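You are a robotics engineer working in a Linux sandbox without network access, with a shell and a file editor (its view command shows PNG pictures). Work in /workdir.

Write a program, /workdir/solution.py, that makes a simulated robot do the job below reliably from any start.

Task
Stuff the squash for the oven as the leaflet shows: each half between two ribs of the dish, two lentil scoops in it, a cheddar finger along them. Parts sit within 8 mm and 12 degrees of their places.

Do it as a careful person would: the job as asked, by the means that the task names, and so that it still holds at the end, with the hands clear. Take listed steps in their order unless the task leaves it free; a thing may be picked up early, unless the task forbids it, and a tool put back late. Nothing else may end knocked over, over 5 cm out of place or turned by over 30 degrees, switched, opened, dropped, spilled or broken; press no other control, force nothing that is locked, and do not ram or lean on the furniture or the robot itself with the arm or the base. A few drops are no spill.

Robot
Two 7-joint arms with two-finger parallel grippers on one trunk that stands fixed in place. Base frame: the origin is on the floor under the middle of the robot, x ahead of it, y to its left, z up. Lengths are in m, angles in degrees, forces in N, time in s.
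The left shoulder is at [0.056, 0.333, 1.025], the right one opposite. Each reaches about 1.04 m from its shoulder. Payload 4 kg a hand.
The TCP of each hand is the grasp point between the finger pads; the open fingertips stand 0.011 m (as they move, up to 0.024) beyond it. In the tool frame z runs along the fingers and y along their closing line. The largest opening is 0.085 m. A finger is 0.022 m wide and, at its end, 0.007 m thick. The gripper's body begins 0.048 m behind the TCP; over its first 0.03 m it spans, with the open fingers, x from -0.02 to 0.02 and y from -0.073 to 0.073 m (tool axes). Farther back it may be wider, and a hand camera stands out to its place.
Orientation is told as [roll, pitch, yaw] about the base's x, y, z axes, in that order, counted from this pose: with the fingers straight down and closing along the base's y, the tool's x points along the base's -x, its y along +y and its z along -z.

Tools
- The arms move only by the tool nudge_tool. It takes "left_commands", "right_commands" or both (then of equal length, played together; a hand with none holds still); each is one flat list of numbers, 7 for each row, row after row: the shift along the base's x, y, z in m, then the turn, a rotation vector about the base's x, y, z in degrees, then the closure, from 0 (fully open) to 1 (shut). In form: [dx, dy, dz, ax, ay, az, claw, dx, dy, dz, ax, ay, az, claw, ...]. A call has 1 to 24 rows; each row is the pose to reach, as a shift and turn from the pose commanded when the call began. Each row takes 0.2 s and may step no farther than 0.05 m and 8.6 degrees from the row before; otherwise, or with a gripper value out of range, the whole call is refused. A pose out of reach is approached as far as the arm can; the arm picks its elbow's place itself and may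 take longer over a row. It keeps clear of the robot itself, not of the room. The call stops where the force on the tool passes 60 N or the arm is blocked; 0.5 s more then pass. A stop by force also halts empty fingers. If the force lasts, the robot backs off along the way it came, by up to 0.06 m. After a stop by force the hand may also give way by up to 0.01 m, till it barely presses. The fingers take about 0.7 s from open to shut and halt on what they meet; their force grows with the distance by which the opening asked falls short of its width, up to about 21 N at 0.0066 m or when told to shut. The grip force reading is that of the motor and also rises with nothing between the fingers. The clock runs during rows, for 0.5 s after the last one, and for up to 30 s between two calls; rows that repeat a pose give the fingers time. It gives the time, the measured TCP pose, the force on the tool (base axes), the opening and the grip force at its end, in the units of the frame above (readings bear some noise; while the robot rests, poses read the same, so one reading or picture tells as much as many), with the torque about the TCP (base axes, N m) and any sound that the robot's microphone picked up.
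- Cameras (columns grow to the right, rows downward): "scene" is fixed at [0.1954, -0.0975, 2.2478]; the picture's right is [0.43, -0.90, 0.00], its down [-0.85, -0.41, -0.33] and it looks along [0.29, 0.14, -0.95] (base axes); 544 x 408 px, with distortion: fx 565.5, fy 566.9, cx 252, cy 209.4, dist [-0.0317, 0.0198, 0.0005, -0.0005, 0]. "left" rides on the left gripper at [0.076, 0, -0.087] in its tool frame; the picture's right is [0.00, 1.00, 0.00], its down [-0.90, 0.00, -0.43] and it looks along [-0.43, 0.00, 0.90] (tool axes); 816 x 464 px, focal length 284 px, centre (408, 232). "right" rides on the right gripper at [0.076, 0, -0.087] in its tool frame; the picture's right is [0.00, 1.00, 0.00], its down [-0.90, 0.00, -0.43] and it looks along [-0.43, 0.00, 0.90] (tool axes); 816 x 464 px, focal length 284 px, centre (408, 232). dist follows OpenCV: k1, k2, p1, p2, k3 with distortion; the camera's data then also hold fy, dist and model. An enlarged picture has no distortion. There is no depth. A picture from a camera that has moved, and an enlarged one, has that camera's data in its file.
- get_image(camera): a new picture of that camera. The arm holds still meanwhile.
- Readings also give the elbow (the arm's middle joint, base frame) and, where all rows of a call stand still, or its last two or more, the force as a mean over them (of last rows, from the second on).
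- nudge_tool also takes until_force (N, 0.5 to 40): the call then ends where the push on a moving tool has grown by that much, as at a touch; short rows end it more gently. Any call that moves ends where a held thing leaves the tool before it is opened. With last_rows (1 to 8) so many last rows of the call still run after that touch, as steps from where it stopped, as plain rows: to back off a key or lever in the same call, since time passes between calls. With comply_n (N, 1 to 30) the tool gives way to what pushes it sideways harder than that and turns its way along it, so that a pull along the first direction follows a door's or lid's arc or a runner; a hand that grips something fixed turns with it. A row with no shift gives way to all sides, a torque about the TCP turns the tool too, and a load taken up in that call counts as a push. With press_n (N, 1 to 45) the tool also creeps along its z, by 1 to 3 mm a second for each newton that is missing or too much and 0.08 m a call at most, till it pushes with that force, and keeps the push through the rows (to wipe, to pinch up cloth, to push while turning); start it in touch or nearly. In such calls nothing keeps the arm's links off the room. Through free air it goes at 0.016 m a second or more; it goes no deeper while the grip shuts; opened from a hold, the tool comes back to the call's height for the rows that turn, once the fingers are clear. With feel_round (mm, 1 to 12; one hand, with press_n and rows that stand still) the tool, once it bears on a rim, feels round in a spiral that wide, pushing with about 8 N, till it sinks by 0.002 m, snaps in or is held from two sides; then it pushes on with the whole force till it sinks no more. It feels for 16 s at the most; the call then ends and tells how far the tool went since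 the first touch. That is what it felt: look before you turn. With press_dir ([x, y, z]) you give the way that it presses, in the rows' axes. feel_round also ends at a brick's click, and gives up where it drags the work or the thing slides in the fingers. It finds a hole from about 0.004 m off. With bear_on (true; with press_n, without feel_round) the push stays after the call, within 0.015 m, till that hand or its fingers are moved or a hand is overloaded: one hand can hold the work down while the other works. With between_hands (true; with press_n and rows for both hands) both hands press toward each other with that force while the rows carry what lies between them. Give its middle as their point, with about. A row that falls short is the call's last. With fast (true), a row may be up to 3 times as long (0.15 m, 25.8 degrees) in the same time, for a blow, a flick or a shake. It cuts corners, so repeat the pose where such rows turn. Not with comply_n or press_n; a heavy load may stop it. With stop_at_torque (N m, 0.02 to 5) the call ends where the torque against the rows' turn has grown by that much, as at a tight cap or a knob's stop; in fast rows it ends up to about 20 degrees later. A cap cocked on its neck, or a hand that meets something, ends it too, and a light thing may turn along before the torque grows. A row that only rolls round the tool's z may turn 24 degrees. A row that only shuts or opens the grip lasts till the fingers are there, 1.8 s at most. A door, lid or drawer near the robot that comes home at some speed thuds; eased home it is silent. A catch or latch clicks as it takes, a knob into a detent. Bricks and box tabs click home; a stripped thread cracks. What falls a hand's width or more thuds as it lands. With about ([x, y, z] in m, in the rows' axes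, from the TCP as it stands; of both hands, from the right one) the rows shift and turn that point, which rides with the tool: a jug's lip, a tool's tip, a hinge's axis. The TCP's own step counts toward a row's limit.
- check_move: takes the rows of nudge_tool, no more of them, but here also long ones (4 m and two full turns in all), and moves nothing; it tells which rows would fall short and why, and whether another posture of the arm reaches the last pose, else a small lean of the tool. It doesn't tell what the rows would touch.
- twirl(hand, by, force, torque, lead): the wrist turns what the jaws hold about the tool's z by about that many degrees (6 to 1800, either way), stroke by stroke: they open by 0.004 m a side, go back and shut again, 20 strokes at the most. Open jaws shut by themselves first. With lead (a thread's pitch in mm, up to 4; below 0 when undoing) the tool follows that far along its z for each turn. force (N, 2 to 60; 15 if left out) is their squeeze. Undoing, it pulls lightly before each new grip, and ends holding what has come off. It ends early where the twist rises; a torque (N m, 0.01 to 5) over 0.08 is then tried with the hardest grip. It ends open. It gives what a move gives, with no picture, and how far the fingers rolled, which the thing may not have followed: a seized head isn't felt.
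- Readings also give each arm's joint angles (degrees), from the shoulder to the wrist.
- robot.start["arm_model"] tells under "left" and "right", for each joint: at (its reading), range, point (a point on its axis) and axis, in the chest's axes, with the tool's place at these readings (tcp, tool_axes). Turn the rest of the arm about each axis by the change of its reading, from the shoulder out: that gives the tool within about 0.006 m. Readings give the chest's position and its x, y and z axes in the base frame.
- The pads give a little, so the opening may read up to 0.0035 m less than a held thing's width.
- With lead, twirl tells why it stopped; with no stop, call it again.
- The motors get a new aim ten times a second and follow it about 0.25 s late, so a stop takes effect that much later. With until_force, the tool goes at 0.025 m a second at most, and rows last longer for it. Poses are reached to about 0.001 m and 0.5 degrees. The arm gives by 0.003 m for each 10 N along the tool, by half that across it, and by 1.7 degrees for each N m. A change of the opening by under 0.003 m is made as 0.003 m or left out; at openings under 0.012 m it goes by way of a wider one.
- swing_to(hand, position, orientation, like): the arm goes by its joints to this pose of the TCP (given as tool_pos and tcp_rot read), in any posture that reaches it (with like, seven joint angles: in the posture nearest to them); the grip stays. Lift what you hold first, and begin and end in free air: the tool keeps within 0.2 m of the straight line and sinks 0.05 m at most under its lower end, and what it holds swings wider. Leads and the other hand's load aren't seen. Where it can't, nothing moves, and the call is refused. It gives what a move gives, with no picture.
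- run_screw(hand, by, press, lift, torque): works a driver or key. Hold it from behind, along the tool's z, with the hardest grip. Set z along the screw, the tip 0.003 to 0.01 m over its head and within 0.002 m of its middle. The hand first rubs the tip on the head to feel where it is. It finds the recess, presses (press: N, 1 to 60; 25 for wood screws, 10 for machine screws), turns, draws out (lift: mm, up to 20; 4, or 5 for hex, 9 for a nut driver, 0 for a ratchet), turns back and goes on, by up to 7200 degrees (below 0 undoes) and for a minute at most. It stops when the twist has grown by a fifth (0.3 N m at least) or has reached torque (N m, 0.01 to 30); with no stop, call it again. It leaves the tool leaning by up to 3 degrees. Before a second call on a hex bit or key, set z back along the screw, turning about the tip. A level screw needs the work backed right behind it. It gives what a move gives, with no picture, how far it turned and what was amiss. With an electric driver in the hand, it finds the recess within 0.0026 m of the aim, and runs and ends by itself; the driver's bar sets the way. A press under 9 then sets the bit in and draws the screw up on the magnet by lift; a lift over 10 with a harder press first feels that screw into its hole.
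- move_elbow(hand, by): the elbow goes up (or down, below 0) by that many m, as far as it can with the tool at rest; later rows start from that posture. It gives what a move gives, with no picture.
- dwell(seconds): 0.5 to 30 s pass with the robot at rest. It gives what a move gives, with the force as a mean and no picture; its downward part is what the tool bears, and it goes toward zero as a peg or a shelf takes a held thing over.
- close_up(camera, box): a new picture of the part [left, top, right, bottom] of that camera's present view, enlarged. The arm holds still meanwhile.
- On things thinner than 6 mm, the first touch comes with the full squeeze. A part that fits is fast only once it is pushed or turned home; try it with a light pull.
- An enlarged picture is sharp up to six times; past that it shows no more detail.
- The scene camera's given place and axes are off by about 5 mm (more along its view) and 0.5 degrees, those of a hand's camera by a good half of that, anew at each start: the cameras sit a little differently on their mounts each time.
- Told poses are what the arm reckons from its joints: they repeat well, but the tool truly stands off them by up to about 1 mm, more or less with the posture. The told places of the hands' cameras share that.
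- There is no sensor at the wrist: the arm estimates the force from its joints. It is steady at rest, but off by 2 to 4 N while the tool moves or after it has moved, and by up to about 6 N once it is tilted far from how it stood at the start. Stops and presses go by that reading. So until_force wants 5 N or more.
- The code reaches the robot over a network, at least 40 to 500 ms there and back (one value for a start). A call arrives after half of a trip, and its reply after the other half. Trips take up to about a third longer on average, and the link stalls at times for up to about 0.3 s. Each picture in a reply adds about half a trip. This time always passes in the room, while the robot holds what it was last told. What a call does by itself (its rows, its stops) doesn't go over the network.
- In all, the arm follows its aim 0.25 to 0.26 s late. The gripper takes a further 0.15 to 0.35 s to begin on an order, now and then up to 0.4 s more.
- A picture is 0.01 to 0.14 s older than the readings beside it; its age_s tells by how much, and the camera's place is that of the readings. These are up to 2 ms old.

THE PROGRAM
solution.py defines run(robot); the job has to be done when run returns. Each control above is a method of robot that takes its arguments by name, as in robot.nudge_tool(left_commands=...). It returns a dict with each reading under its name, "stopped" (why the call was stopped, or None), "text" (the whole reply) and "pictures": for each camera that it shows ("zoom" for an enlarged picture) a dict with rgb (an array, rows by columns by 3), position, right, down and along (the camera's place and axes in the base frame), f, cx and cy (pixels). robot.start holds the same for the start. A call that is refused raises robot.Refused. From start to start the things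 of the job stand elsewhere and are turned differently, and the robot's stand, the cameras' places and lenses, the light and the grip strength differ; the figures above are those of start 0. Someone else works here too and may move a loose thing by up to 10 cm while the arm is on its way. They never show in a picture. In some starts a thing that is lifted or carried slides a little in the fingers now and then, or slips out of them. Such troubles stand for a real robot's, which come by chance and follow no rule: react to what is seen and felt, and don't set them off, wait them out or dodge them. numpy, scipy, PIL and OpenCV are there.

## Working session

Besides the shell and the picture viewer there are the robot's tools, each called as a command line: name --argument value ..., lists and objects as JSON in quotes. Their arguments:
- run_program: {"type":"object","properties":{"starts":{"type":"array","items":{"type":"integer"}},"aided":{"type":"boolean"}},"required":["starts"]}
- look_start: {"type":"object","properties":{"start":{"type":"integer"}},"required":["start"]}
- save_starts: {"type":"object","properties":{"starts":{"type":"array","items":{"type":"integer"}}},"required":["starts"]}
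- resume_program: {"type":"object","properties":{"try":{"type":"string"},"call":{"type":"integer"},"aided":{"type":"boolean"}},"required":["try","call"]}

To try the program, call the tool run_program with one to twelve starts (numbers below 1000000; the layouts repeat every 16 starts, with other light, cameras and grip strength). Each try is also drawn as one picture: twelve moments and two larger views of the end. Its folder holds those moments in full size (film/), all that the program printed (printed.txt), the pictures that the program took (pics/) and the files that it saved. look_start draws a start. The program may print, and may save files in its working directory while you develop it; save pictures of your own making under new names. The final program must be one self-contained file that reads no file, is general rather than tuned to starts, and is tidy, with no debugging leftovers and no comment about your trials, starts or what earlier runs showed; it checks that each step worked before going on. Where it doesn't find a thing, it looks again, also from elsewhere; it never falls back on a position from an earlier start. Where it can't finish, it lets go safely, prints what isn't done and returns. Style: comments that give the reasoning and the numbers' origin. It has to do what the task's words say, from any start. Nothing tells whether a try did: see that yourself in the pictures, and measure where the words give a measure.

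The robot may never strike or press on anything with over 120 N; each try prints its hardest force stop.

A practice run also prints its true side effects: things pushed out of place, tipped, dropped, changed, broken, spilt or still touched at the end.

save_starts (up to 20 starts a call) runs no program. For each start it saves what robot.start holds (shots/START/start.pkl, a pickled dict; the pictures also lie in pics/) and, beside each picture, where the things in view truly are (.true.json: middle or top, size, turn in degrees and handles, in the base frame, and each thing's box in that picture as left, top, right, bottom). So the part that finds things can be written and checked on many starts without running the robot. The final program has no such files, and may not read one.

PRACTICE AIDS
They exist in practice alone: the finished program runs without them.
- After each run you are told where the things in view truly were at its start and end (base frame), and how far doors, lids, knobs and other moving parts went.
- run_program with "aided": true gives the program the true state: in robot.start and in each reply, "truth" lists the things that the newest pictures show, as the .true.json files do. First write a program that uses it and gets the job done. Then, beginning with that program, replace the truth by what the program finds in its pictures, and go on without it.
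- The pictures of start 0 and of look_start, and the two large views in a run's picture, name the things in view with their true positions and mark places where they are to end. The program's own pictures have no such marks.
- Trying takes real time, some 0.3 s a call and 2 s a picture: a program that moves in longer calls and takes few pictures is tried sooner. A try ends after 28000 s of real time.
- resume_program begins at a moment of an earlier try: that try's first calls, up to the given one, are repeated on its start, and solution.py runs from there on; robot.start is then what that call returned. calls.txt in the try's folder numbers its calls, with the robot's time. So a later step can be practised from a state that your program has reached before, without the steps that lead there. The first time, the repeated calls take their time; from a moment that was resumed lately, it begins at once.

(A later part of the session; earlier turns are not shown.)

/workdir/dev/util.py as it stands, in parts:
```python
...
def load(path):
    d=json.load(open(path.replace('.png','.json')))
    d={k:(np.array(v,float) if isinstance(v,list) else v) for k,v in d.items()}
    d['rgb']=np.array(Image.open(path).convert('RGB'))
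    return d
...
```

run_program --starts '[2000,2101,2202,2303,2404,2505,2606,2707,2808,2909,3010,3111]'

```text
start 2000: the program ran to its end; ended at 466 s after 266 calls; force stops 0; side effects: none; picture: runs/036_start2000/film.png
truly, at the start (base frame, m): hollow squash half middle [0.712, 0.455, 0.775], turned -90.0 degrees; lentil stuffing scoop middle [0.747, -0.095, 0.773], turned -90.0 degrees; lentil stuffing scoop middle [0.68, -0.077, 0.773], turned -76.0 degrees; cheddar finger middle [0.602, 0.425, 0.765], turned 0.0 degrees; hollow squash half middle [0.712, 0.372, 0.775], turned -90.0 degrees; lentil stuffing scoop middle [0.756, -0.155, 0.773], turned -68.0 degrees; lentil stuffing scoop middle [0.672, -0.165, 0.773], turned -90.0 degrees; cheddar finger middle [0.602, 0.31, 0.765], turned 0.0 degrees; hollow squash half middle [0.712, 0.289, 0.775], turned -90.0 degrees; lentil stuffing scoop middle [0.747, -0.235, 0.773], turned -90.0 degrees; lentil stuffing scoop middle [0.672, -0.235, 0.773], turned -90.0 degrees; cheddar finger middle [0.602, -0.165, 0.765], turned 0.0 degrees
truly, at the end (base frame, m): hollow squash half middle [0.692, 0.182, 0.78], turned -90.0 degrees; lentil stuffing scoop middle [0.675, 0.182, 0.79], turned -90.0 degrees; lentil stuffing scoop middle [0.715, 0.182, 0.79], turned -73.0 degrees; cheddar finger middle [0.693, 0.182, 0.809], turned 90.0 degrees; hollow squash half middle [0.693, 0.1, 0.78], turned -90.0 degrees; lentil stuffing scoop middle [0.71, 0.099, 0.79], turned -75.0 degrees; lentil stuffing scoop middle [0.675, 0.099, 0.79], turned -90.0 degrees; cheddar finger middle [0.694, 0.1, 0.809], turned 90.0 degrees; hollow squash half middle [0.694, 0.018, 0.78], turned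 -90.0 degrees; lentil stuffing scoop middle [0.712, 0.018, 0.79], turned -90.0 degrees; lentil stuffing scoop middle [0.676, 0.019, 0.79], turned -90.0 degrees; cheddar finger middle [0.695, 0.018, 0.809], turned -90.0 degrees; cream side plate middle [0.76, 0.658, 0.76], turned -8.0 degrees
All three halves are stuffed.

start 2101: the program ran to its end; ended at 423 s after 244 calls; force stops 0; side effects: none; picture: runs/036_start2101/film.png
truly, at the start (base frame, m): hollow squash half middle [0.712, 0.255, 0.775], turned -90.0 degrees; lentil stuffing scoop middle [0.747, -0.295, 0.773], turned -90.0 degrees; lentil stuffing scoop middle [0.666, -0.309, 0.773], turned -96.0 degrees; cheddar finger middle [0.583, 0.217, 0.765], turned 161.0 degrees; hollow squash half middle [0.712, 0.172, 0.775], turned -90.0 degrees; lentil stuffing scoop middle [0.747, -0.365, 0.773], turned -90.0 degrees; lentil stuffing scoop middle [0.672, -0.365, 0.773], turned -90.0 degrees; cheddar finger middle [0.588, 0.11, 0.765], turned -89.0 degrees; hollow squash half middle [0.712, 0.089, 0.775], turned -90.0 degrees; lentil stuffing scoop middle [0.747, -0.435, 0.773], turned -90.0 degrees; lentil stuffing scoop middle [0.672, -0.435, 0.773], turned -90.0 degrees; cheddar finger middle [0.602, -0.365, 0.765], turned 0.0 degrees; walnut carving board middle [0.672, -0.1, 0.755], turned -90.0 degrees; ribbed oven dish middle [0.694, -0.1, 0.773], turned -90.0 degrees
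truly, at the end (base frame, m): hollow squash half middle [0.693, -0.017, 0.78], turned -90.0 degrees; lentil stuffing scoop middle [0.714, -0.017, 0.79], turned -93.0 degrees; lentil stuffing scoop middle [0.676, -0.017, 0.79], turned -99.0 degrees; cheddar finger middle [0.695, -0.016, 0.809], turned 90.0 degrees; hollow squash half middle [0.693, -0.1, 0.78], turned -90.0 degrees; lentil stuffing scoop middle [0.675, -0.099, 0.79], turned -90.0 degrees; lentil stuffing scoop middle [0.711, -0.102, 0.79], turned -92.0 degrees; cheddar finger middle [0.694, -0.1, 0.809], turned -90.0 degrees; hollow squash half middle [0.693, -0.181, 0.78], turned -90.0 degrees; lentil stuffing scoop middle [0.709, -0.182, 0.79], turned -90.0 degrees; lentil stuffing scoop middle [0.674, -0.181, 0.79], turned -91.0 degrees; cheddar finger middle [0.694, -0.181, 0.809], turned -90.0 degrees; cream side plate middle [0.745, 0.448, 0.76], turned -10.0 degrees
All three halves are stuffed.

start 2202: the program ran to its end; ended at 413 s after 249 calls; force stops 0; side effects: none; picture: runs/036_start2202/film.png
truly, at the start (base frame, m): hollow squash half middle [0.712, 0.405, 0.775], turned -90.0 degrees; lentil stuffing scoop middle [0.747, -0.145, 0.773], turned -90.0 degrees; lentil stuffing scoop middle [0.672, -0.145, 0.773], turned -90.0 degrees; cheddar finger middle [0.602, 0.375, 0.765], turned 0.0 degrees; hollow squash half middle [0.712, 0.322, 0.775], turned -90.0 degrees; lentil stuffing scoop middle [0.747, -0.215, 0.773], turned -90.0 degrees; lentil stuffing scoop middle [0.672, -0.215, 0.773], turned -90.0 degrees; cheddar finger middle [0.602, 0.26, 0.765], turned 0.0 degrees; hollow squash half middle [0.712, 0.239, 0.775], turned -90.0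 degrees; lentil stuffing scoop middle [0.734, -0.269, 0.773], turned -128.0 degrees; lentil stuffing scoop middle [0.672, -0.285, 0.773], turned -90.0 degrees; cheddar finger middle [0.593, -0.217, 0.765], turned -161.0 degrees; walnut carving board middle [0.672, 0.05, 0.755], turned -90.0 degrees; ribbed oven dish middle [0.694, 0.05, 0.773], turned -90.0 degrees
truly, at the end (base frame, m): hollow squash half middle [0.693, 0.131, 0.78], turned -90.0 degrees; lentil stuffing scoop middle [0.675, 0.131, 0.79], turned -90.0 degrees; lentil stuffing scoop middle [0.71, 0.131, 0.79], turned -90.0 degrees; cheddar finger middle [0.694, 0.132, 0.809], turned 90.0 degrees; hollow squash half middle [0.693, 0.051, 0.78], turned -90.0 degrees; lentil stuffing scoop middle [0.711, 0.051, 0.79], turned -120.0 degrees; lentil stuffing scoop middle [0.675, 0.051, 0.79], turned -90.0 degrees; cheddar finger middle [0.694, 0.051, 0.809], turned 90.0 degrees; hollow squash half middle [0.693, -0.031, 0.78], turned -90.0 degrees; lentil stuffing scoop middle [0.711, -0.031, 0.79], turned -134.0 degrees; lentil stuffing scoop middle [0.675, -0.031, 0.79], turned -90.0 degrees; cheddar finger middle [0.695, -0.031, 0.809], turned -90.0 degrees; cream side plate middle [0.754, 0.612, 0.76], turned -7.0 degrees
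All three halves are stuffed.

start 2303: the program ran to its end; ended at 422 s after 244 calls; force stops 0; side effects: none; picture: runs/036_start2303/film.png
truly, at the start (base frame, m): hollow squash half middle [0.712, 0.305, 0.775], turned -90.0 degrees; lentil stuffing scoop middle [0.747, -0.245, 0.773], turned -90.0 degrees; lentil stuffing scoop middle [0.672, -0.245, 0.773], turned -90.0 degrees; cheddar finger middle [0.602, 0.275, 0.765], turned 0.0 degrees; hollow squash half middle [0.712, 0.222, 0.775], turned -90.0 degrees; lentil stuffing scoop middle [0.747, -0.315, 0.773], turned -90.0 degrees; lentil stuffing scoop middle [0.672, -0.315, 0.773], turned -90.0 degrees; cheddar finger middle [0.602, 0.16, 0.765], turned 0.0 degrees; hollow squash half middle [0.712, 0.139, 0.775], turned -90.0 degrees; lentil stuffing scoop middle [0.766, -0.366, 0.773], turned -53.0 degrees; lentil stuffing scoop middle [0.672, -0.385, 0.773], turned -90.0 degrees; cheddar finger middle [0.602, -0.315, 0.765], turned 0.0 degrees; walnut carving board middle [0.672, -0.05, 0.755], turned -90.0 degrees; ribbed oven dish middle [0.694, -0.05, 0.773], turned -90.0 degrees
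truly, at the end (base frame, m): hollow squash half middle [0.693, 0.032, 0.78], turned -90.0 degrees; lentil stuffing scoop middle [0.708, 0.034, 0.79], turned -94.0 degrees; lentil stuffing scoop middle [0.675, 0.032, 0.79], turned -91.0 degrees; cheddar finger middle [0.694, 0.032, 0.809], turned 90.0 degrees; hollow squash half middle [0.692, -0.05, 0.78], turned -90.0 degrees; lentil stuffing scoop middle [0.71, -0.05, 0.79], turned -90.0 degrees; lentil stuffing scoop middle [0.674, -0.051, 0.79], turned -90.0 degrees; cheddar finger middle [0.693, -0.051, 0.809], turned 90.0 degrees; hollow squash half middle [0.693, -0.132, 0.78], turned -90.0 degrees; lentil stuffing scoop middle [0.71, -0.132, 0.79], turned -50.0 degrees; lentil stuffing scoop middle [0.674, -0.132, 0.79], turned -91.0 degrees; cheddar finger middle [0.693, -0.133, 0.809], turned -90.0 degrees; cream side plate middle [0.703, 0.53, 0.76], turned 32.0 degrees
All three halves are stuffed.

start 2404: the program ran to its end; ended at 645 s after 356 calls; force stops 0; side effects: none; picture: runs/036_start2404/film.png
truly, at the start (base frame, m): hollow squash half middle [0.662, 0.405, 0.775], turned -90.0 degrees; lentil stuffing scoop middle [0.697, -0.145, 0.773], turned -90.0 degrees; lentil stuffing scoop middle [0.622, -0.145, 0.773], turned -90.0 degrees; cheddar finger middle [0.552, 0.375, 0.765], turned 0.0 degrees; hollow squash half middle [0.662, 0.322, 0.775], turned -90.0 degrees; lentil stuffing scoop middle [0.697, -0.215, 0.773], turned -90.0 degrees; lentil stuffing scoop middle [0.622, -0.215, 0.773], turned -90.0 degrees; cheddar finger middle [0.552, 0.26, 0.765], turned 0.0 degrees; hollow squash half middle [0.662, 0.239, 0.775], turned -90.0 degrees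; lentil stuffing scoop middle [0.697, -0.285, 0.773], turned -90.0 degrees; lentil stuffing scoop middle [0.622, -0.285, 0.773], turned -90.0 degrees; cheddar finger middle [0.532, -0.224, 0.765], turned -67.0 degrees; ribbed oven dish middle [0.644, 0.05, 0.773], turned -90.0 degrees; walnut carving board middle [0.622, 0.05, 0.755], turned -90.0 degrees; squash leaflet middle [0.882, -0.117, 0.883], turned -94.0 degrees
truly, at the end (base frame, m): hollow squash half middle [0.643, 0.132, 0.78], turned -90.0 degrees; lentil stuffing scoop middle [0.626, 0.132, 0.79], turned -90.0 degrees; lentil stuffing scoop middle [0.661, 0.133, 0.79], turned -90.0 degrees; cheddar finger middle [0.645, 0.133, 0.809], turned 90.0 degrees; hollow squash half middle [0.643, 0.05, 0.78], turned -90.0 degrees; lentil stuffing scoop middle [0.659, 0.049, 0.79], turned -90.0 degrees; lentil stuffing scoop middle [0.625, 0.05, 0.79], turned -90.0 degrees; cheddar finger middle [0.644, 0.051, 0.809], turned 90.0 degrees; hollow squash half middle [0.643, -0.033, 0.78], turned -90.0 degrees; lentil stuffing scoop middle [0.666, -0.034, 0.79], turned -91.0 degrees; lentil stuffing scoop middle [0.627, -0.032, 0.79], turned 164.0 degrees; cheddar finger middle [0.644, -0.033, 0.809], turned -91.0 degrees; cream side plate middle [0.698, 0.611, 0.76], turned 8.0 degrees
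All three halves are stuffed.

start 2505: the program ran to its end; ended at 404 s after 245 calls; force stops 0; side effects: none; picture: runs/036_start2505/film.png
truly, at the start (base frame, m): hollow squash half middle [0.662, 0.405, 0.775], turned -90.0 degrees; lentil stuffing scoop middle [0.689, -0.152, 0.773], turned 116.0 degrees; lentil stuffing scoop middle [0.633, -0.157, 0.773], turned -67.0 degrees; cheddar finger middle [0.552, 0.375, 0.765], turned 0.0 degrees; hollow squash half middle [0.662, 0.322, 0.775], turned -90.0 degrees; lentil stuffing scoop middle [0.697, -0.215, 0.773], turned -90.0 degrees; lentil stuffing scoop middle [0.635, -0.21, 0.773], turned -7.0 degrees; cheddar finger middle [0.566, 0.244, 0.765], turned -10.0 degrees; hollow squash half middle [0.662, 0.239, 0.775], turned -90.0 degrees; lentil stuffing scoop middle [0.697, -0.285, 0.773], turned -90.0 degrees; lentil stuffing scoop middle [0.622, -0.285, 0.773], turned -90.0 degrees; cheddar finger middle [0.552, -0.215, 0.765], turned 0.0 degrees; walnut carving board middle [0.622, 0.05, 0.755], turned -90.0 degrees; ribbed oven dish middle [0.644, 0.05, 0.773], turned -90.0 degrees; squash leaflet middle [0.886, -0.143, 0.883], turned -91.0 degrees
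truly, at the end (base frame, m): hollow squash half middle [0.643, 0.133, 0.78], turned -90.0 degrees; lentil stuffing scoop middle [0.655, 0.131, 0.79], turned 114.0 degrees; lentil stuffing scoop middle [0.622, 0.133, 0.79], turned -108.0 degrees; cheddar finger middle [0.644, 0.133, 0.809], turned 90.0 degrees; hollow squash half middle [0.643, 0.051, 0.78], turned -90.0 degrees; lentil stuffing scoop middle [0.625, 0.051, 0.79], turned -90.0 degrees; lentil stuffing scoop middle [0.661, 0.049, 0.79], turned -11.0 degrees; cheddar finger middle [0.643, 0.051, 0.809], turned 90.0 degrees; hollow squash half middle [0.643, -0.032, 0.78], turned -90.0 degrees; lentil stuffing scoop middle [0.661, -0.034, 0.79], turned -90.0 degrees; lentil stuffing scoop middle [0.626, -0.032, 0.79], turned -90.0 degrees; cheddar finger middle [0.645, -0.032, 0.809], turned -90.0 degrees; cream side plate middle [0.65, 0.631, 0.76], turned 16.0 degrees
All three halves are stuffed.

start 2606: the program ran to its end; ended at 431 s after 247 calls; force stops 0; side effects: none; picture: runs/036_start2606/film.png
truly, at the start (base frame, m): hollow squash half middle [0.612, 0.405, 0.775], turned -90.0 degrees; lentil stuffing scoop middle [0.647, -0.145, 0.773], turned -90.0 degrees; lentil stuffing scoop middle [0.572, -0.145, 0.773], turned -90.0 degrees; cheddar finger middle [0.502, 0.375, 0.765], turned 0.0 degrees; hollow squash half middle [0.612, 0.322, 0.775], turned -90.0 degrees; lentil stuffing scoop middle [0.643, -0.208, 0.773], turned 106.0 degrees; lentil stuffing scoop middle [0.572, -0.215, 0.773], turned -90.0 degrees; cheddar finger middle [0.502, 0.26, 0.765], turned 0.0 degrees; hollow squash half middle [0.612, 0.239, 0.775], turned -90.0 degrees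; lentil stuffing scoop middle [0.647, -0.285, 0.773], turned -90.0 degrees; lentil stuffing scoop middle [0.572, -0.285, 0.773], turned -90.0 degrees; cheddar finger middle [0.502, -0.215, 0.765], turned 0.0 degrees; ribbed oven dish middle [0.594, 0.05, 0.773], turned -90.0 degrees; walnut carving board middle [0.572, 0.05, 0.755], turned -90.0 degrees; squash leaflet middle [0.825, -0.126, 0.883], turned -86.0 degrees
truly, at the end (base frame, m): hollow squash half middle [0.593, 0.132, 0.78], turned -90.0 degrees; lentil stuffing scoop middle [0.61, 0.13, 0.79], turned -91.0 degrees; lentil stuffing scoop middle [0.575, 0.132, 0.79], turned -91.0 degrees; cheddar finger middle [0.594, 0.132, 0.809], turned 91.0 degrees; hollow squash half middle [0.593, 0.05, 0.78], turned -90.0 degrees; lentil stuffing scoop middle [0.615, 0.05, 0.79], turned 96.0 degrees; lentil stuffing scoop middle [0.576, 0.05, 0.79], turned -90.0 degrees; cheddar finger middle [0.595, 0.05, 0.809], turned 90.0 degrees; hollow squash half middle [0.592, -0.033, 0.78], turned -90.0 degrees; lentil stuffing scoop middle [0.61, -0.035, 0.79], turned -90.0 degrees; lentil stuffing scoop middle [0.574, -0.033, 0.79], turned -90.0 degrees; cheddar finger middle [0.593, -0.033, 0.809], turned -90.0 degrees; cream side plate middle [0.615, 0.567, 0.76], turned 1.0 degrees
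All three halves are stuffed.

start 2707: the program ran to its end; ended at 628 s after 355 calls; force stops 0; side effects: none; picture: runs/036_start2707/film.png
truly, at the start (base frame, m): hollow squash half middle [0.612, 0.355, 0.775], turned -90.0 degrees; lentil stuffing scoop middle [0.647, -0.195, 0.773], turned -90.0 degrees; lentil stuffing scoop middle [0.572, -0.195, 0.773], turned -90.0 degrees; cheddar finger middle [0.485, 0.319, 0.765], turned -4.0 degrees; hollow squash half middle [0.612, 0.272, 0.775], turned -90.0 degrees; lentil stuffing scoop middle [0.647, -0.265, 0.773], turned -90.0 degrees; lentil stuffing scoop middle [0.572, -0.265, 0.773], turned -90.0 degrees; cheddar finger middle [0.49, 0.22, 0.765], turned -38.0 degrees; hollow squash half middle [0.612, 0.189, 0.775], turned -90.0 degrees; lentil stuffing scoop middle [0.647, -0.335, 0.773], turned -90.0 degrees; lentil stuffing scoop middle [0.561, -0.326, 0.773], turned 115.0 degrees; cheddar finger middle [0.5, -0.278, 0.765], turned 167.0 degrees; ribbed oven dish middle [0.594, 0.0, 0.773], turned -90.0 degrees; walnut carving board middle [0.572, 0.0, 0.755], turned -90.0 degrees; squash leaflet middle [0.826, -0.194, 0.883], turned -93.0 degrees
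truly, at the end (base frame, m): hollow squash half middle [0.594, 0.083, 0.78], turned -90.0 degrees; lentil stuffing scoop middle [0.611, 0.083, 0.79], turned -90.0 degrees; lentil stuffing scoop middle [0.575, 0.084, 0.79], turned -89.0 degrees; cheddar finger middle [0.595, 0.082, 0.809], turned 90.0 degrees; hollow squash half middle [0.593, 0.0, 0.78], turned -90.0 degrees; lentil stuffing scoop middle [0.575, 0.0, 0.79], turned -89.0 degrees; lentil stuffing scoop middle [0.61, 0.0, 0.79], turned -96.0 degrees; cheddar finger middle [0.594, 0.001, 0.809], turned -90.0 degrees; hollow squash half middle [0.593, -0.082, 0.78], turned -90.0 degrees; lentil stuffing scoop middle [0.574, -0.083, 0.79], turned -91.0 degrees; lentil stuffing scoop middle [0.613, -0.083, 0.79], turned -44.0 degrees; cheddar finger middle [0.594, -0.082, 0.809], turned 91.0 degrees; cream side plate middle [0.598, 0.543, 0.76], turned 0.0 degrees
All three halves are stuffed.

start 2808: the program ran to its end; ended at 415 s after 246 calls; force stops 0; side effects: none; picture: runs/036_start2808/film.png
truly, at the start (base frame, m): hollow squash half middle [0.662, 0.405, 0.775], turned -90.0 degrees; lentil stuffing scoop middle [0.697, -0.145, 0.773], turned -90.0 degrees; lentil stuffing scoop middle [0.622, -0.145, 0.773], turned -90.0 degrees; cheddar finger middle [0.537, 0.359, 0.765], turned 56.0 degrees; hollow squash half middle [0.662, 0.322, 0.775], turned -90.0 degrees; lentil stuffing scoop middle [0.684, -0.215, 0.773], turned -159.0 degrees; lentil stuffing scoop middle [0.622, -0.215, 0.773], turned -90.0 degrees; cheddar finger middle [0.552, 0.26, 0.765], turned 0.0 degrees; hollow squash half middle [0.662, 0.239, 0.775], turned -90.0 degrees; lentil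 stuffing scoop middle [0.697, -0.285, 0.773], turned -90.0 degrees; lentil stuffing scoop middle [0.622, -0.285, 0.773], turned -90.0 degrees; cheddar finger middle [0.552, -0.215, 0.765], turned 0.0 degrees; ribbed oven dish middle [0.644, 0.05, 0.773], turned -90.0 degrees; walnut carving board middle [0.622, 0.05, 0.755], turned -90.0 degrees; squash leaflet middle [0.867, -0.116, 0.883], turned -88.0 degrees
truly, at the end (base frame, m): hollow squash half middle [0.642, 0.132, 0.78], turned -90.0 degrees; lentil stuffing scoop middle [0.66, 0.13, 0.79], turned -91.0 degrees; lentil stuffing scoop middle [0.624, 0.133, 0.79], turned -90.0 degrees; cheddar finger middle [0.643, 0.132, 0.809], turned 90.0 degrees; hollow squash half middle [0.643, 0.049, 0.78], turned -90.0 degrees; lentil stuffing scoop middle [0.66, 0.047, 0.79], turned -163.0 degrees; lentil stuffing scoop middle [0.625, 0.049, 0.79], turned -90.0 degrees; cheddar finger middle [0.644, 0.049, 0.809], turned 90.0 degrees; hollow squash half middle [0.643, -0.032, 0.78], turned -90.0 degrees; lentil stuffing scoop middle [0.661, -0.032, 0.79], turned -89.0 degrees; lentil stuffing scoop middle [0.624, -0.032, 0.79], turned -90.0 degrees; cheddar finger middle [0.645, -0.032, 0.809], turned -90.0 degrees; cream side plate middle [0.649, 0.607, 0.76], turned -22.0 degrees
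All three halves are stuffed.

start 2909: the program ran to its end; ended at 445 s after 263 calls; force stops 0; side effects: none; picture: runs/036_start2909/film.png
truly, at the start (base frame, m): hollow squash half middle [0.662, 0.405, 0.775], turned -90.0 degrees; lentil stuffing scoop middle [0.697, -0.145, 0.773], turned -90.0 degrees; lentil stuffing scoop middle [0.622, -0.145, 0.773], turned -90.0 degrees; cheddar finger middle [0.552, 0.375, 0.765], turned 0.0 degrees; hollow squash half middle [0.662, 0.322, 0.775], turned -90.0 degrees; lentil stuffing scoop middle [0.694, -0.198, 0.773], turned -160.0 degrees; lentil stuffing scoop middle [0.622, -0.215, 0.773], turned -90.0 degrees; cheddar finger middle [0.542, 0.274, 0.765], turned 47.0 degrees; hollow squash half middle [0.662, 0.239, 0.775], turned -90.0 degrees; lentil stuffing scoop middle [0.697, -0.285, 0.773], turned -90.0 degrees; lentil stuffing scoop middle [0.62, -0.268, 0.773], turned -62.0 degrees; cheddar finger middle [0.552, -0.215, 0.765], turned 0.0 degrees; ribbed oven dish middle [0.644, 0.05, 0.773], turned -90.0 degrees; walnut carving board middle [0.622, 0.05, 0.755], turned -90.0 degrees; squash leaflet middle [0.887, -0.138, 0.883], turned -93.0 degrees; dinner fork middle [0.855, 0.217, 0.772], turned 19.0 degrees
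truly, at the end (base frame, m): hollow squash half middle [0.643, 0.133, 0.78], turned -90.0 degrees; lentil stuffing scoop middle [0.661, 0.131, 0.79], turned -136.0 degrees; lentil stuffing scoop middle [0.624, 0.132, 0.79], turned -91.0 degrees; cheddar finger middle [0.644, 0.133, 0.809], turned 90.0 degrees; hollow squash half middle [0.643, 0.05, 0.78], turned -90.0 degrees; lentil stuffing scoop middle [0.661, 0.05, 0.79], turned -167.0 degrees; lentil stuffing scoop middle [0.625, 0.05, 0.79], turned -135.0 degrees; cheddar finger middle [0.644, 0.051, 0.809], turned 91.0 degrees; hollow squash half middle [0.643, -0.032, 0.78], turned -90.0 degrees; lentil stuffing scoop middle [0.625, -0.031, 0.79], turned -90.0 degrees; lentil stuffing scoop middle [0.66, -0.034, 0.79], turned -63.0 degrees; cheddar finger middle [0.644, -0.032, 0.809], turned -91.0 degrees; cream side plate middle [0.734, 0.615, 0.76], turned -15.0 degrees
All three halves are stuffed.

start 3010: the program ran to its end; ended at 451 s after 243 calls; force stops 0; side effects: none; picture: runs/036_start3010/film.png
truly, at the start (base frame, m): hollow squash half middle [0.662, 0.355, 0.775], turned -90.0 degrees; lentil stuffing scoop middle [0.703, -0.214, 0.773], turned 85.0 degrees; lentil stuffing scoop middle [0.622, -0.195, 0.773], turned -90.0 degrees; cheddar finger middle [0.552, 0.325, 0.765], turned 0.0 degrees; hollow squash half middle [0.662, 0.272, 0.775], turned -90.0 degrees; lentil stuffing scoop middle [0.697, -0.265, 0.773], turned -90.0 degrees; lentil stuffing scoop middle [0.622, -0.265, 0.773], turned -90.0 degrees; cheddar finger middle [0.552, 0.21, 0.765], turned 0.0 degrees; hollow squash half middle [0.662, 0.189, 0.775], turned -90.0 degrees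; lentil stuffing scoop middle [0.697, -0.335, 0.773], turned -90.0 degrees; lentil stuffing scoop middle [0.622, -0.335, 0.773], turned -90.0 degrees; cheddar finger middle [0.552, -0.265, 0.765], turned 0.0 degrees; ribbed oven dish middle [0.644, 0.0, 0.773], turned -90.0 degrees; walnut carving board middle [0.622, 0.0, 0.755], turned -90.0 degrees
truly, at the end (base frame, m): hollow squash half middle [0.644, 0.082, 0.78], turned -90.0 degrees; lentil stuffing scoop middle [0.626, 0.082, 0.79], turned 48.0 degrees; lentil stuffing scoop middle [0.661, 0.083, 0.79], turned -91.0 degrees; cheddar finger middle [0.644, 0.082, 0.809], turned 90.0 degrees; hollow squash half middle [0.643, -0.001, 0.78], turned -90.0 degrees; lentil stuffing scoop middle [0.624, -0.001, 0.79], turned -90.0 degrees; lentil stuffing scoop middle [0.661, -0.001, 0.79], turned -90.0 degrees; cheddar finger middle [0.645, -0.001, 0.809], turned 90.0 degrees; hollow squash half middle [0.644, -0.083, 0.78], turned -90.0 degrees; lentil stuffing scoop middle [0.66, -0.085, 0.79], turned -90.0 degrees; lentil stuffing scoop middle [0.625, -0.083, 0.79], turned -90.0 degrees; cheddar finger middle [0.645, -0.084, 0.809], turned -90.0 degrees; cream side plate middle [0.657, 0.551, 0.76], turned 4.0 degrees
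All three halves are stuffed.

start 3111: the program ran to its end; ended at 408 s after 248 calls; force stops 0; side effects: none; picture: runs/036_start3111/film.png
truly, at the start (base frame, m): hollow squash half middle [0.612, 0.355, 0.775], turned -90.0 degrees; lentil stuffing scoop middle [0.647, -0.195, 0.773], turned -90.0 degrees; lentil stuffing scoop middle [0.572, -0.195, 0.773], turned -90.0 degrees; cheddar finger middle [0.502, 0.325, 0.765], turned 0.0 degrees; hollow squash half middle [0.612, 0.272, 0.775], turned -90.0 degrees; lentil stuffing scoop middle [0.647, -0.265, 0.773], turned -90.0 degrees; lentil stuffing scoop middle [0.558, -0.277, 0.773], turned 59.0 degrees; cheddar finger middle [0.502, 0.21, 0.765], turned 0.0 degrees; hollow squash half middle [0.612, 0.189, 0.775], turned -90.0 degrees; lentil stuffing scoop middle [0.66, -0.32, 0.773], turned 106.0 degrees; lentil stuffing scoop middle [0.572, -0.335, 0.773], turned -90.0 degrees; cheddar finger middle [0.502, -0.265, 0.765], turned 0.0 degrees; ribbed oven dish middle [0.594, 0.0, 0.773], turned -90.0 degrees; walnut carving board middle [0.572, 0.0, 0.755], turned -90.0 degrees; squash leaflet middle [0.859, -0.172, 0.883], turned -91.0 degrees; dinner fork middle [0.805, 0.167, 0.772], turned 19.0 degrees
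truly, at the end (base frame, m): hollow squash half middle [0.592, 0.081, 0.78], turned -90.0 degrees; lentil stuffing scoop middle [0.574, 0.081, 0.79], turned -90.0 degrees; lentil stuffing scoop middle [0.61, 0.082, 0.79], turned -91.0 degrees; cheddar finger middle [0.593, 0.082, 0.809], turned 90.0 degrees; hollow squash half middle [0.593, 0.001, 0.78], turned -90.0 degrees; lentil stuffing scoop middle [0.575, 0.001, 0.79], turned -91.0 degrees; lentil stuffing scoop middle [0.61, 0.001, 0.79], turned 59.0 degrees; cheddar finger middle [0.594, 0.001, 0.809], turned 90.0 degrees; hollow squash half middle [0.593, -0.082, 0.78], turned -90.0 degrees; lentil stuffing scoop middle [0.612, -0.082, 0.79], turned 96.0 degrees; lentil stuffing scoop middle [0.575, -0.082, 0.79], turned -91.0 degrees; cheddar finger middle [0.594, -0.081, 0.809], turned -90.0 degrees; cream side plate middle [0.708, 0.535, 0.76], turned -7.0 degrees
All three halves are stuffed.
```

```bash
cd /workdir && head -c 900 runs/036_start2404/calls.txt; echo; ls runs/036_start2404 runs/036_start2404/film; ls runs/036_start2404/pics | head -5; for r in runs/036_*; do echo $r $(grep -c -i "left the tool" $r/calls.txt) $(grep -c -i "stopped" $r/calls.txt); done
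```

```text
1 5.4 s nudge_tool
2 8.3 s nudge_tool
3 13.8 s nudge_tool
4 16.7 s nudge_tool
5 19.8 s nudge_tool
6 22.1 s nudge_tool
7 22.2 s get_image
8 26.8 s nudge_tool
9 31.1 s nudge_tool
10 31.2 s get_image
11 31.7 s get_image
12 35.4 s nudge_tool
13 35.6 s get_image
14 38.9 s nudge_tool
15 42.2 s nudge_tool
16 42.4 s get_image
17 46.8 s nudge_tool
18 50.1 s nudge_tool
19 50.3 s get_image
20 52.8 s nudge_tool
21 53.0 s get_image
22 55.5 s nudge_tool
23 57.1 s nudge_tool
24 58.8 s nudge_tool
25 62.0 s nudge_tool
26 62.2 s get_image
27 63.5 s nudge_tool
28 66.0 s nudge_tool
29 66.1 s get_image
30 68.0 s nudge_tool
31 69.4 s nudge_tool
32 71.1 s nudge_tool
33 71.3 s get_image
34 75.1 s nudge_tool
35 75.3 s get_image
36 77.7 s nudge_tool
37 77.9 s get_image
38 80.3 s nudge_tool
39 82.0 s nudge_tool
40 83.7 s nudge_tool
41 86.9 s nudge_tool
42 87.1 s get_image
43 89.9 s nudge_tool
44 90.1 s get_image
4
runs/036_start2404:
calls.txt
film
film.png
pics
printed.txt
solution.py

runs/036_start2404/film:
00_0s.png
01_27s.png
02_55s.png
03_92s.png
04_120s.png
05_153s.png
06_195s.png
07_245s.png
08_306s.png
09_423s.png
10_523s.png
11_645s.png
000_left.json
000_left.png
000_right.json
000_right.png
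000_scene.json
runs/036_start2000 0 0
runs/036_start2101 0 0
runs/036_start2202 0 0
runs/036_start2303 0 0
runs/036_start2404 0 0
runs/036_start2505 0 0
runs/036_start2606 0 0
runs/036_start2707 0 0
runs/036_start2808 0 0
runs/036_start2909 0 0
runs/036_start3010 0 0
runs/036_start3111 0 0
```

View /workdir/runs/036_start2404/film.png

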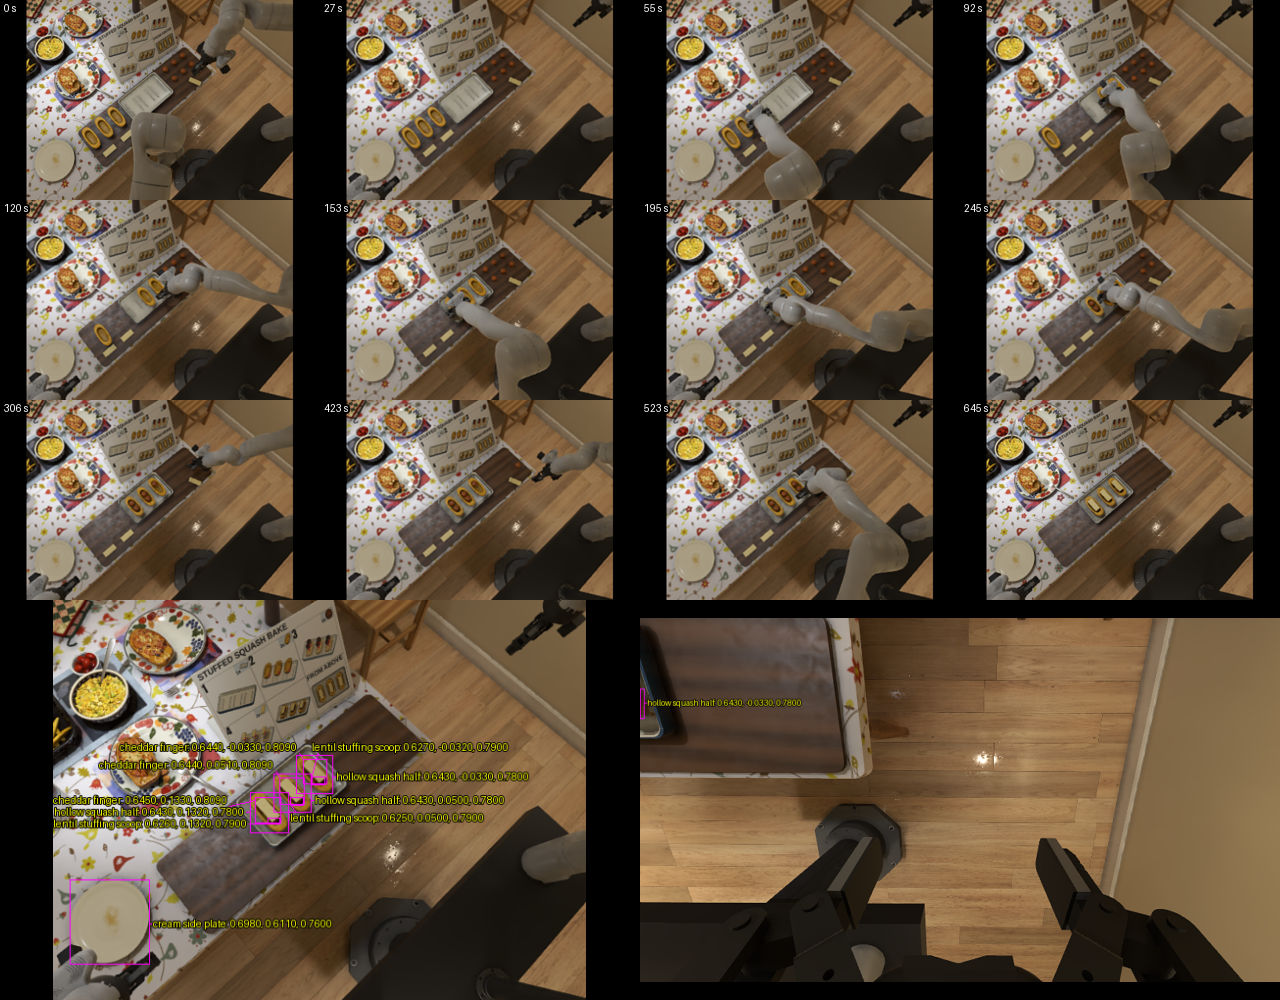

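```bash
cd /workdir && ls runs/036_start2404/pics | sed -n 6,12p; cat runs/036_start2404/pics/$(ls runs/036_start2404/pics | grep json | sed -n 8p) | head -c 500; echo; python3 - <<'EOF'
import glob,json,numpy as np
for st in (2000,2404,2707,2909,2505):
    F=sorted(glob.glob('/workdir/runs/036_start%d/pics/*.json'%st))[3:]
    print(st,len(F),' '.join('%s%s:%d,%d'%(f.split('/')[-1][:3].lstrip('0'),f.split('_')[-1][0],100*json.load(open(f))['position'][1],100*json.load(open(f))['position'][2]) for f in F))
EOF
```

```text
000_scene.png
010_right.json
010_right.png
014_left.json
014_left.png
015_left.json
015_left.png
{"position": [0.6323, -0.1983, 1.0959], "right": [0.0017, -1.0, -0.0027], "down": [-0.9913, -0.0021, 0.1322], "along": [-0.1322, 0.0024, -0.9912], "f": 284.2, "cx": 408.0, "cy": 232.0, "age_s": 0.049}
2000 91 10r:0,116 14l:0,116 15l:0,116 18l:35,109 22r:-15,109 26l:28,96 28l:28,93 34l:1,94 37l:1,91 43l:1,96 45l:37,96 48l:37,93 54l:10,95 57l:9,91 61l:9,96 64l:45,96 67l:45,93 73l:18,95 76l:18,91 80l:18,96 83l:9,102 85l:35,109 89r:-14,109 92r:1,96 94r:10,96 96r:18,96 99r:-7,96 101r:-7,93 107r:18,94 109r:18,93 114r:18,96 116r:-9,96 118r:-9,93 124r:18,95 126r:18,93 131r:18,96 133r:-15,96 136r:-15,93 141r:9,95 144r:9,93 149r:9,96 151r:-16,96 154r:-16,93 159r:9,95 161r:9,93 166r:9,96 168r:-23,96 170r:-23,93 176r:1,95 178r:1,93 183r:1,96 185r:-23,96 187r:-23,93 193r:1,95 195r:1,93 200r:1,96 202r:9,102 204r:-14,109 208l:35,109 210l:18,96 212l:9,96 214l:1,96 217l:30,96 219l:24,90 222l:9,102 224l:35,109 228r:-15,109 230r:1,96 232r:9,96 234r:18,96 239l:33,96 241l:27,90 247l:9,93 249l:10,93 254l:10,96 259r:-16,96 261r:-10,90 266r:1,94 268r:1,92 273r:1,96 277l:42,96 279l:36,90 285l:17,95 287l:18,93 291l:18,96 293l:9,102 295l:35,109 299r:-14,109 301r:1,96 303r:10,96 305r:18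,96
2404 121 10r:0,116 14l:0,116 15l:0,116 18l:30,109 22r:-19,109 26l:24,96 28l:24,93 35l:-2,94 38l:-3,91 43l:-3,96 46l:32,96 48l:32,93 55l:5,95 57l:5,91 62l:5,96 65l:40,96 67l:40,93 71l:5,102 73l:30,109 77r:-19,109 80r:-3,96 82r:5,96 84r:13,96 90l:35,96 92l:35,93 98l:13,95 100l:13,91 105l:13,96 107l:5,102 110l:30,109 113r:-19,109 116r:-3,96 118r:5,96 120r:13,96 122r:-14,96 125r:-14,93 130r:13,95 133r:13,93 137r:13,96 139r:-14,96 142r:-14,93 147r:13,95 150r:13,93 154r:13,96 156r:-21,96 159r:-21,93 164r:5,95 166r:5,93 171r:4,96 173r:-21,96 175r:-21,93 181r:5,95 183r:5,93 187r:5,96 190r:-28,96 192r:-28,93 197r:-3,95 199r:-3,93 204r:-3,96 206r:-28,96 208r:-28,93 215r:5,102 217r:-19,109 220l:30,109 223l:13,96 225l:4,96 227l:-3,96 232r:-33,96 234r:-25,96 236r:-33,96 238r:-41,96 240r:-32,93 252r:5,102 254r:-19,109 259l:30,109 261l:13,96 264l:5,96 266l:-3,96 270r:-31,96 272r:-22,96 275r:-30,96 277r:-38,96 279r:-30,93 291r:5,102 293r:-19,109 296l:30,109 298l:13,96 300l:5,96 303l:-3,96 307r:-30,96 309r:-30,93 315r:-3,95 317r:-3,93 321r:-3,96 323r:5,102 325r:-19,109 328l:30,109 330l:13,96 332l:5,96 335l:-3,96 337l:26,96 339l:20,90 344l:5,94 346l:5,93 351l:5,96 355r:-22,96 357r:-19,90 362r:-3,95 365r:-3,93 370r:-3,96 374l:37,96 376l:31,90 381l:13,95 383l:13,93 388l:13,96 390l:5,102 392l:30,109 395r:-19,109 397r:-3,96 399r:5,96 401r:13,96
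2707 121 10r:0,116 14l:0,116 15l:0,116 18l:25,109 22r:-25,109 26l:18,96 28l:18,93 34l:-8,94 38l:-8,91 43l:-8,96 46l:27,96 48l:27,93 55l:0,95 57l:0,91 62l:0,96 65l:35,96 67l:35,93 73l:8,95 76l:8,91 80l:8,96 83l:0,102 85l:24,109 89r:-25,109 91r:-8,96 94r:0,96 96r:8,96 98r:-19,96 101r:-19,93 107r:8,94 109r:8,93 114r:8,96 117r:-19,96 119r:-19,93 125r:8,95 127r:8,93 132r:8,96 134r:-26,96 136r:-26,93 142r:0,95 144r:0,93 149r:0,96 151r:-26,96 153r:-26,93 159r:0,95 161r:0,93 166r:0,96 168r:-32,96 170r:-32,93 178r:0,102 180r:-25,109 185l:24,109 188l:8,96 190l:0,96 192l:-8,96 197r:-30,96 199r:-22,96 201r:-30,96 203r:-38,96 205r:-28,93 214r:0,102 216r:-24,109 220l:25,109 222l:8,96 224l:0,96 226l:-8,96 231r:-31,96 233r:-31,93 238r:-8,95 242r:-8,93 248r:-8,96 250r:-33,96 252r:-33,93 258r:-8,95 260r:-8,93 264r:-8,96 266r:0,102 268r:-25,109 272l:24,109 274l:8,96 276l:0,96 278l:-8,96 280l:22,96 282l:26,90 286l:0,102 288l:25,109 291r:-24,109 293r:-8,96 295r:0,96 297r:8,96 300r:-8,96 302r:0,96 304r:-8,96 306r:-16,96 308r:-8,95 321r:0,102 323r:-25,109 326l:24,109 328l:8,96 330l:0,96 332l:-8,96 335l:21,96 337l:25,90 342l:0,94 344l:0,93 348l:0,96 353r:-27,96 355r:-22,90 360r:-8,95 363r:-8,93 367r:-8,96 372l:31,96 374l:25,90 379l:8,95 381l:8,93 385l:8,96 387l:0,102 390l:24,109 393r:-25,109 395r:-8,96 397r:0,96 399r:8,96
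2909 90 10r:0,116 14l:0,116 15l:0,116 18l:29,109 22r:-20,109 26l:23,96 28l:23,93 35l:-3,94 37l:-3,91 42l:-3,96 45l:32,96 47l:4,102 50l:29,109 54r:-20,109 56r:-3,96 59r:4,96 61r:13,96 67l:26,96 69l:26,93 75l:4,95 78l:4,91 82l:4,96 85l:40,96 87l:40,93 93l:13,95 95l:13,91 100l:13,96 102l:4,102 105l:29,109 108r:-20,109 111r:-3,96 113r:4,96 115r:13,96 117r:-14,96 120r:-13,93 125r:13,94 128r:13,93 133r:13,96 135r:-14,96 138r:-14,93 143r:13,95 146r:13,93 150r:13,96 152r:-19,96 155r:-19,93 160r:5,95 162r:4,93 167r:4,96 169r:-21,96 171r:-20,93 177r:4,95 179r:4,93 184r:5,96 186r:-26,96 188r:-26,93 194r:-3,95 196r:-3,93 202r:-3,96 204r:-28,96 207r:-28,93 212r:-3,95 214r:-3,93 219r:-3,96 221r:5,102 223r:-20,109 226l:29,109 228l:13,96 231l:5,96 233l:-3,96 235l:27,96 237l:23,90 243l:4,93 245l:4,92 249l:5,96 254r:-21,96 256r:-15,90 261r:-3,94 264r:-3,92 269r:-3,96 273l:37,96 275l:31,90 281l:12,94 283l:13,92 287l:13,96 289l:4,102 291l:29,109 295r:-20,109 297r:-3,96 299r:4,96 301r:13,96
2505 83 10r:0,116 14l:0,116 15l:0,116 18l:30,109 22r:-19,109 26l:24,96 28l:23,93 34l:-3,94 37l:-3,91 41l:-3,96 44l:32,96 46l:32,93 52l:5,95 55l:5,91 59l:5,96 62l:40,96 64l:40,93 70l:13,95 73l:13,91 77l:13,96 80l:5,102 82l:30,109 86r:-19,109 89r:-3,96 91r:5,96 93r:13,96 96r:-15,96 98r:-15,93 104r:13,95 106r:13,93 112r:13,96 114r:-15,96 117r:-14,93 123r:13,95 125r:13,93 130r:13,96 132r:-21,96 135r:-21,93 140r:5,95 143r:5,93 148r:4,96 150r:-21,96 153r:-21,93 158r:4,95 160r:4,93 165r:5,96 167r:-28,96 169r:-28,93 175r:-3,95 177r:-3,93 183r:-3,96 185r:-28,96 187r:-28,93 193r:-3,95 195r:-3,93 199r:-3,96 201r:5,102 204r:-19,109 207l:30,109 209l:13,96 211l:5,96 213l:-3,96 216l:24,96 218l:18,90 224l:5,94 226l:5,93 230l:5,96 234r:-21,96 237r:-15,90 242r:-3,95 244r:-3,93 248r:-3,96 253l:37,96 255l:31,90 261l:13,94 263l:13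,92 267l:13,96 269l:5,102 271l:30,109 274r:-19,109 277r:-3,96 279r:5,96 281r:13,96
```

```bash
cd /workdir && cat > dev/seq.py <<'EOF'
import sys,glob,cv2,numpy as np
ims=[]
for a in sys.argv[2:]:
    st,ns=a.split(':')
    for n in ns.split(','):
        f=glob.glob('/workdir/runs/%s_start%s/pics/%03d_*.png'%(sys.argv[1],st,int(n)))[0]
        im=cv2.imread(f)[:400,150:670]; im=cv2.resize(im,(390,300),interpolation=cv2.INTER_AREA); cv2.putText(im,'%s:%s'%(st,n),(5,20),0,0.6,(255,0,255),2); ims.append(im)
while len(ims)%4: ims.append(ims[0]*0)
cv2.imwrite('/tmp/a.png',np.vstack([np.hstack(ims[i:i+4]) for i in range(0,len(ims),4)]))
EOF
python3 dev/seq.py 036 2404:65,67,90,208,232,270,307,321 2707:170,197,231,264,282,300,337,348 2000:217,219 2909:18,45
```

```text
(no output)
```

View /tmp/a.png

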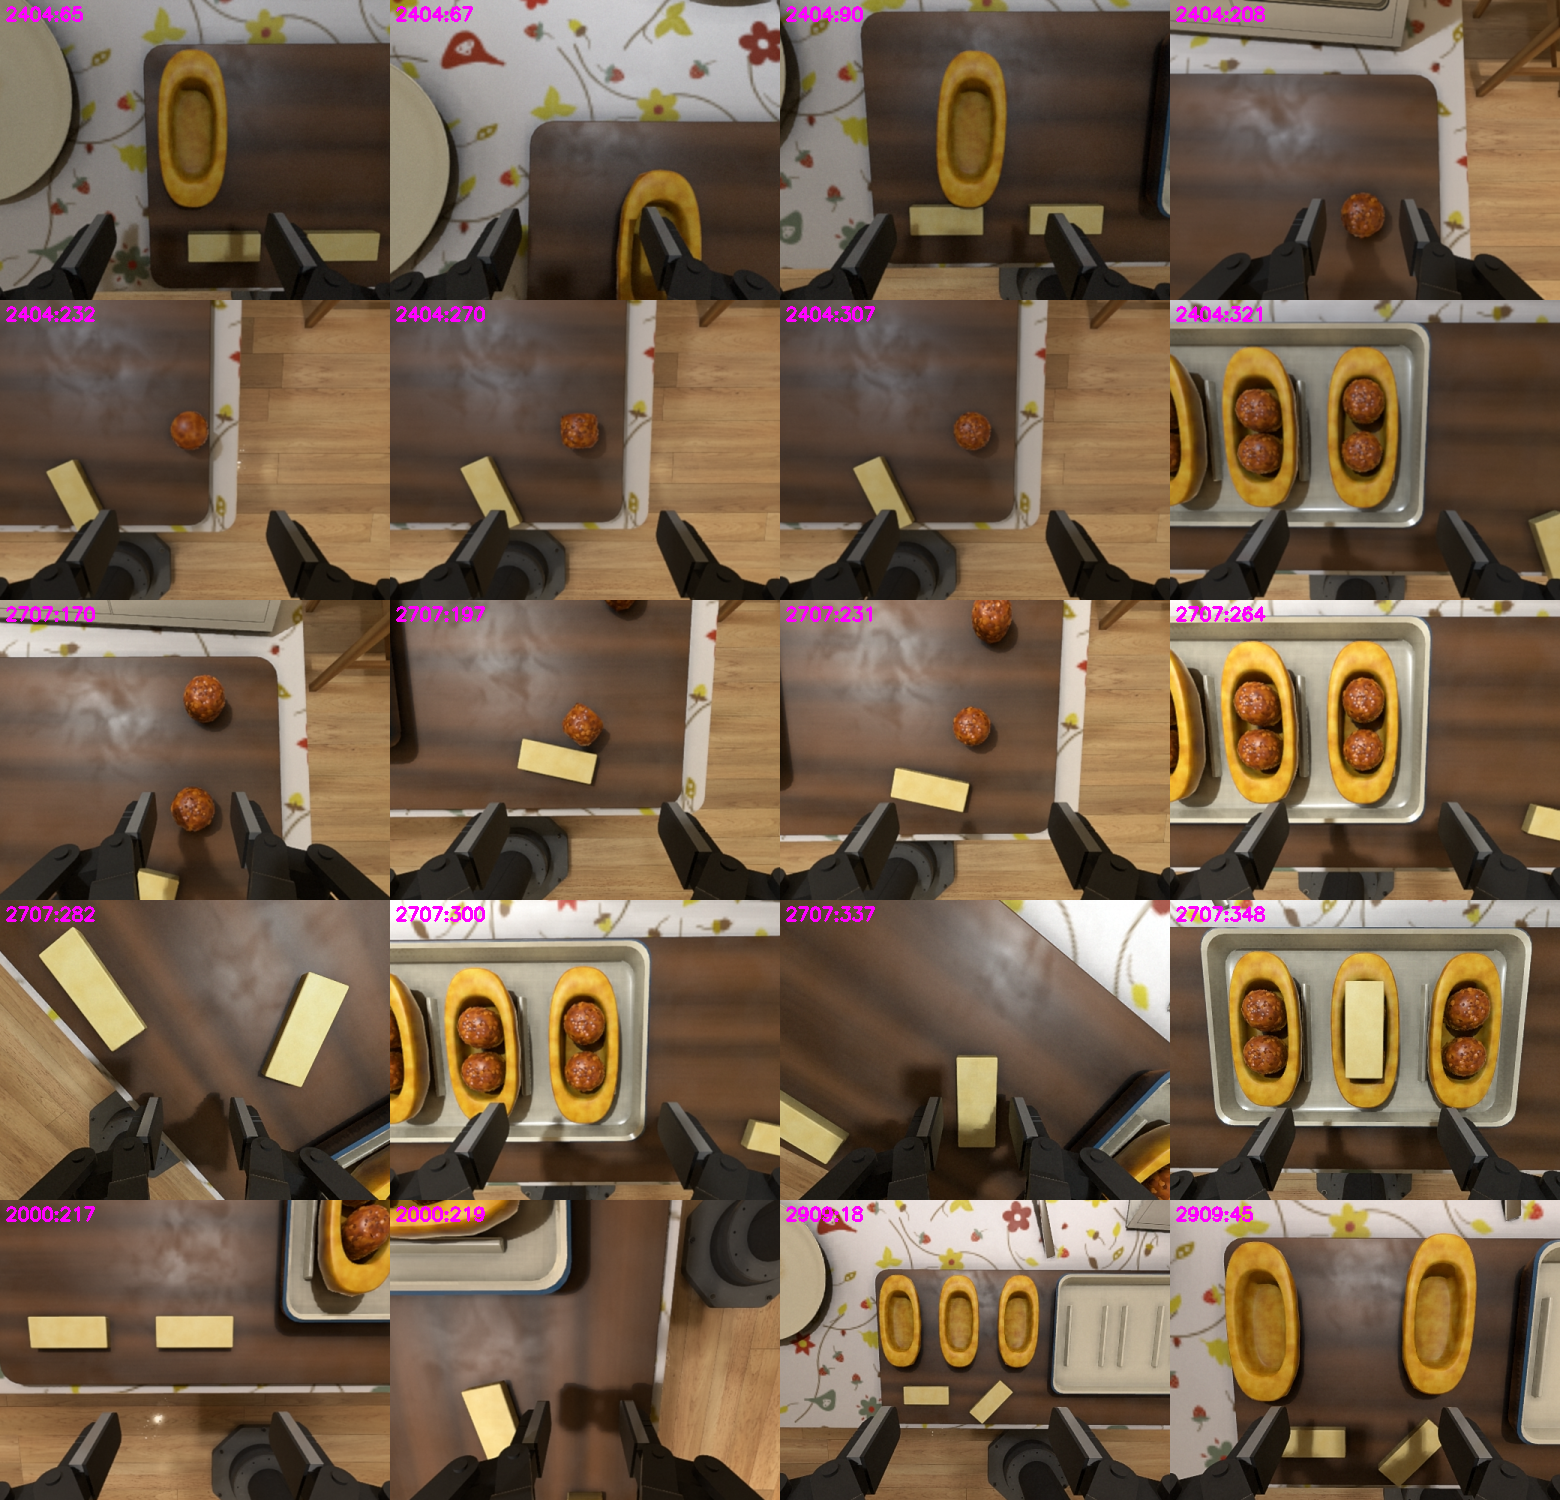

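```bash
cd /workdir && cat dev/main.py dev/log.py > solution.py
```

```text
(no output)
```

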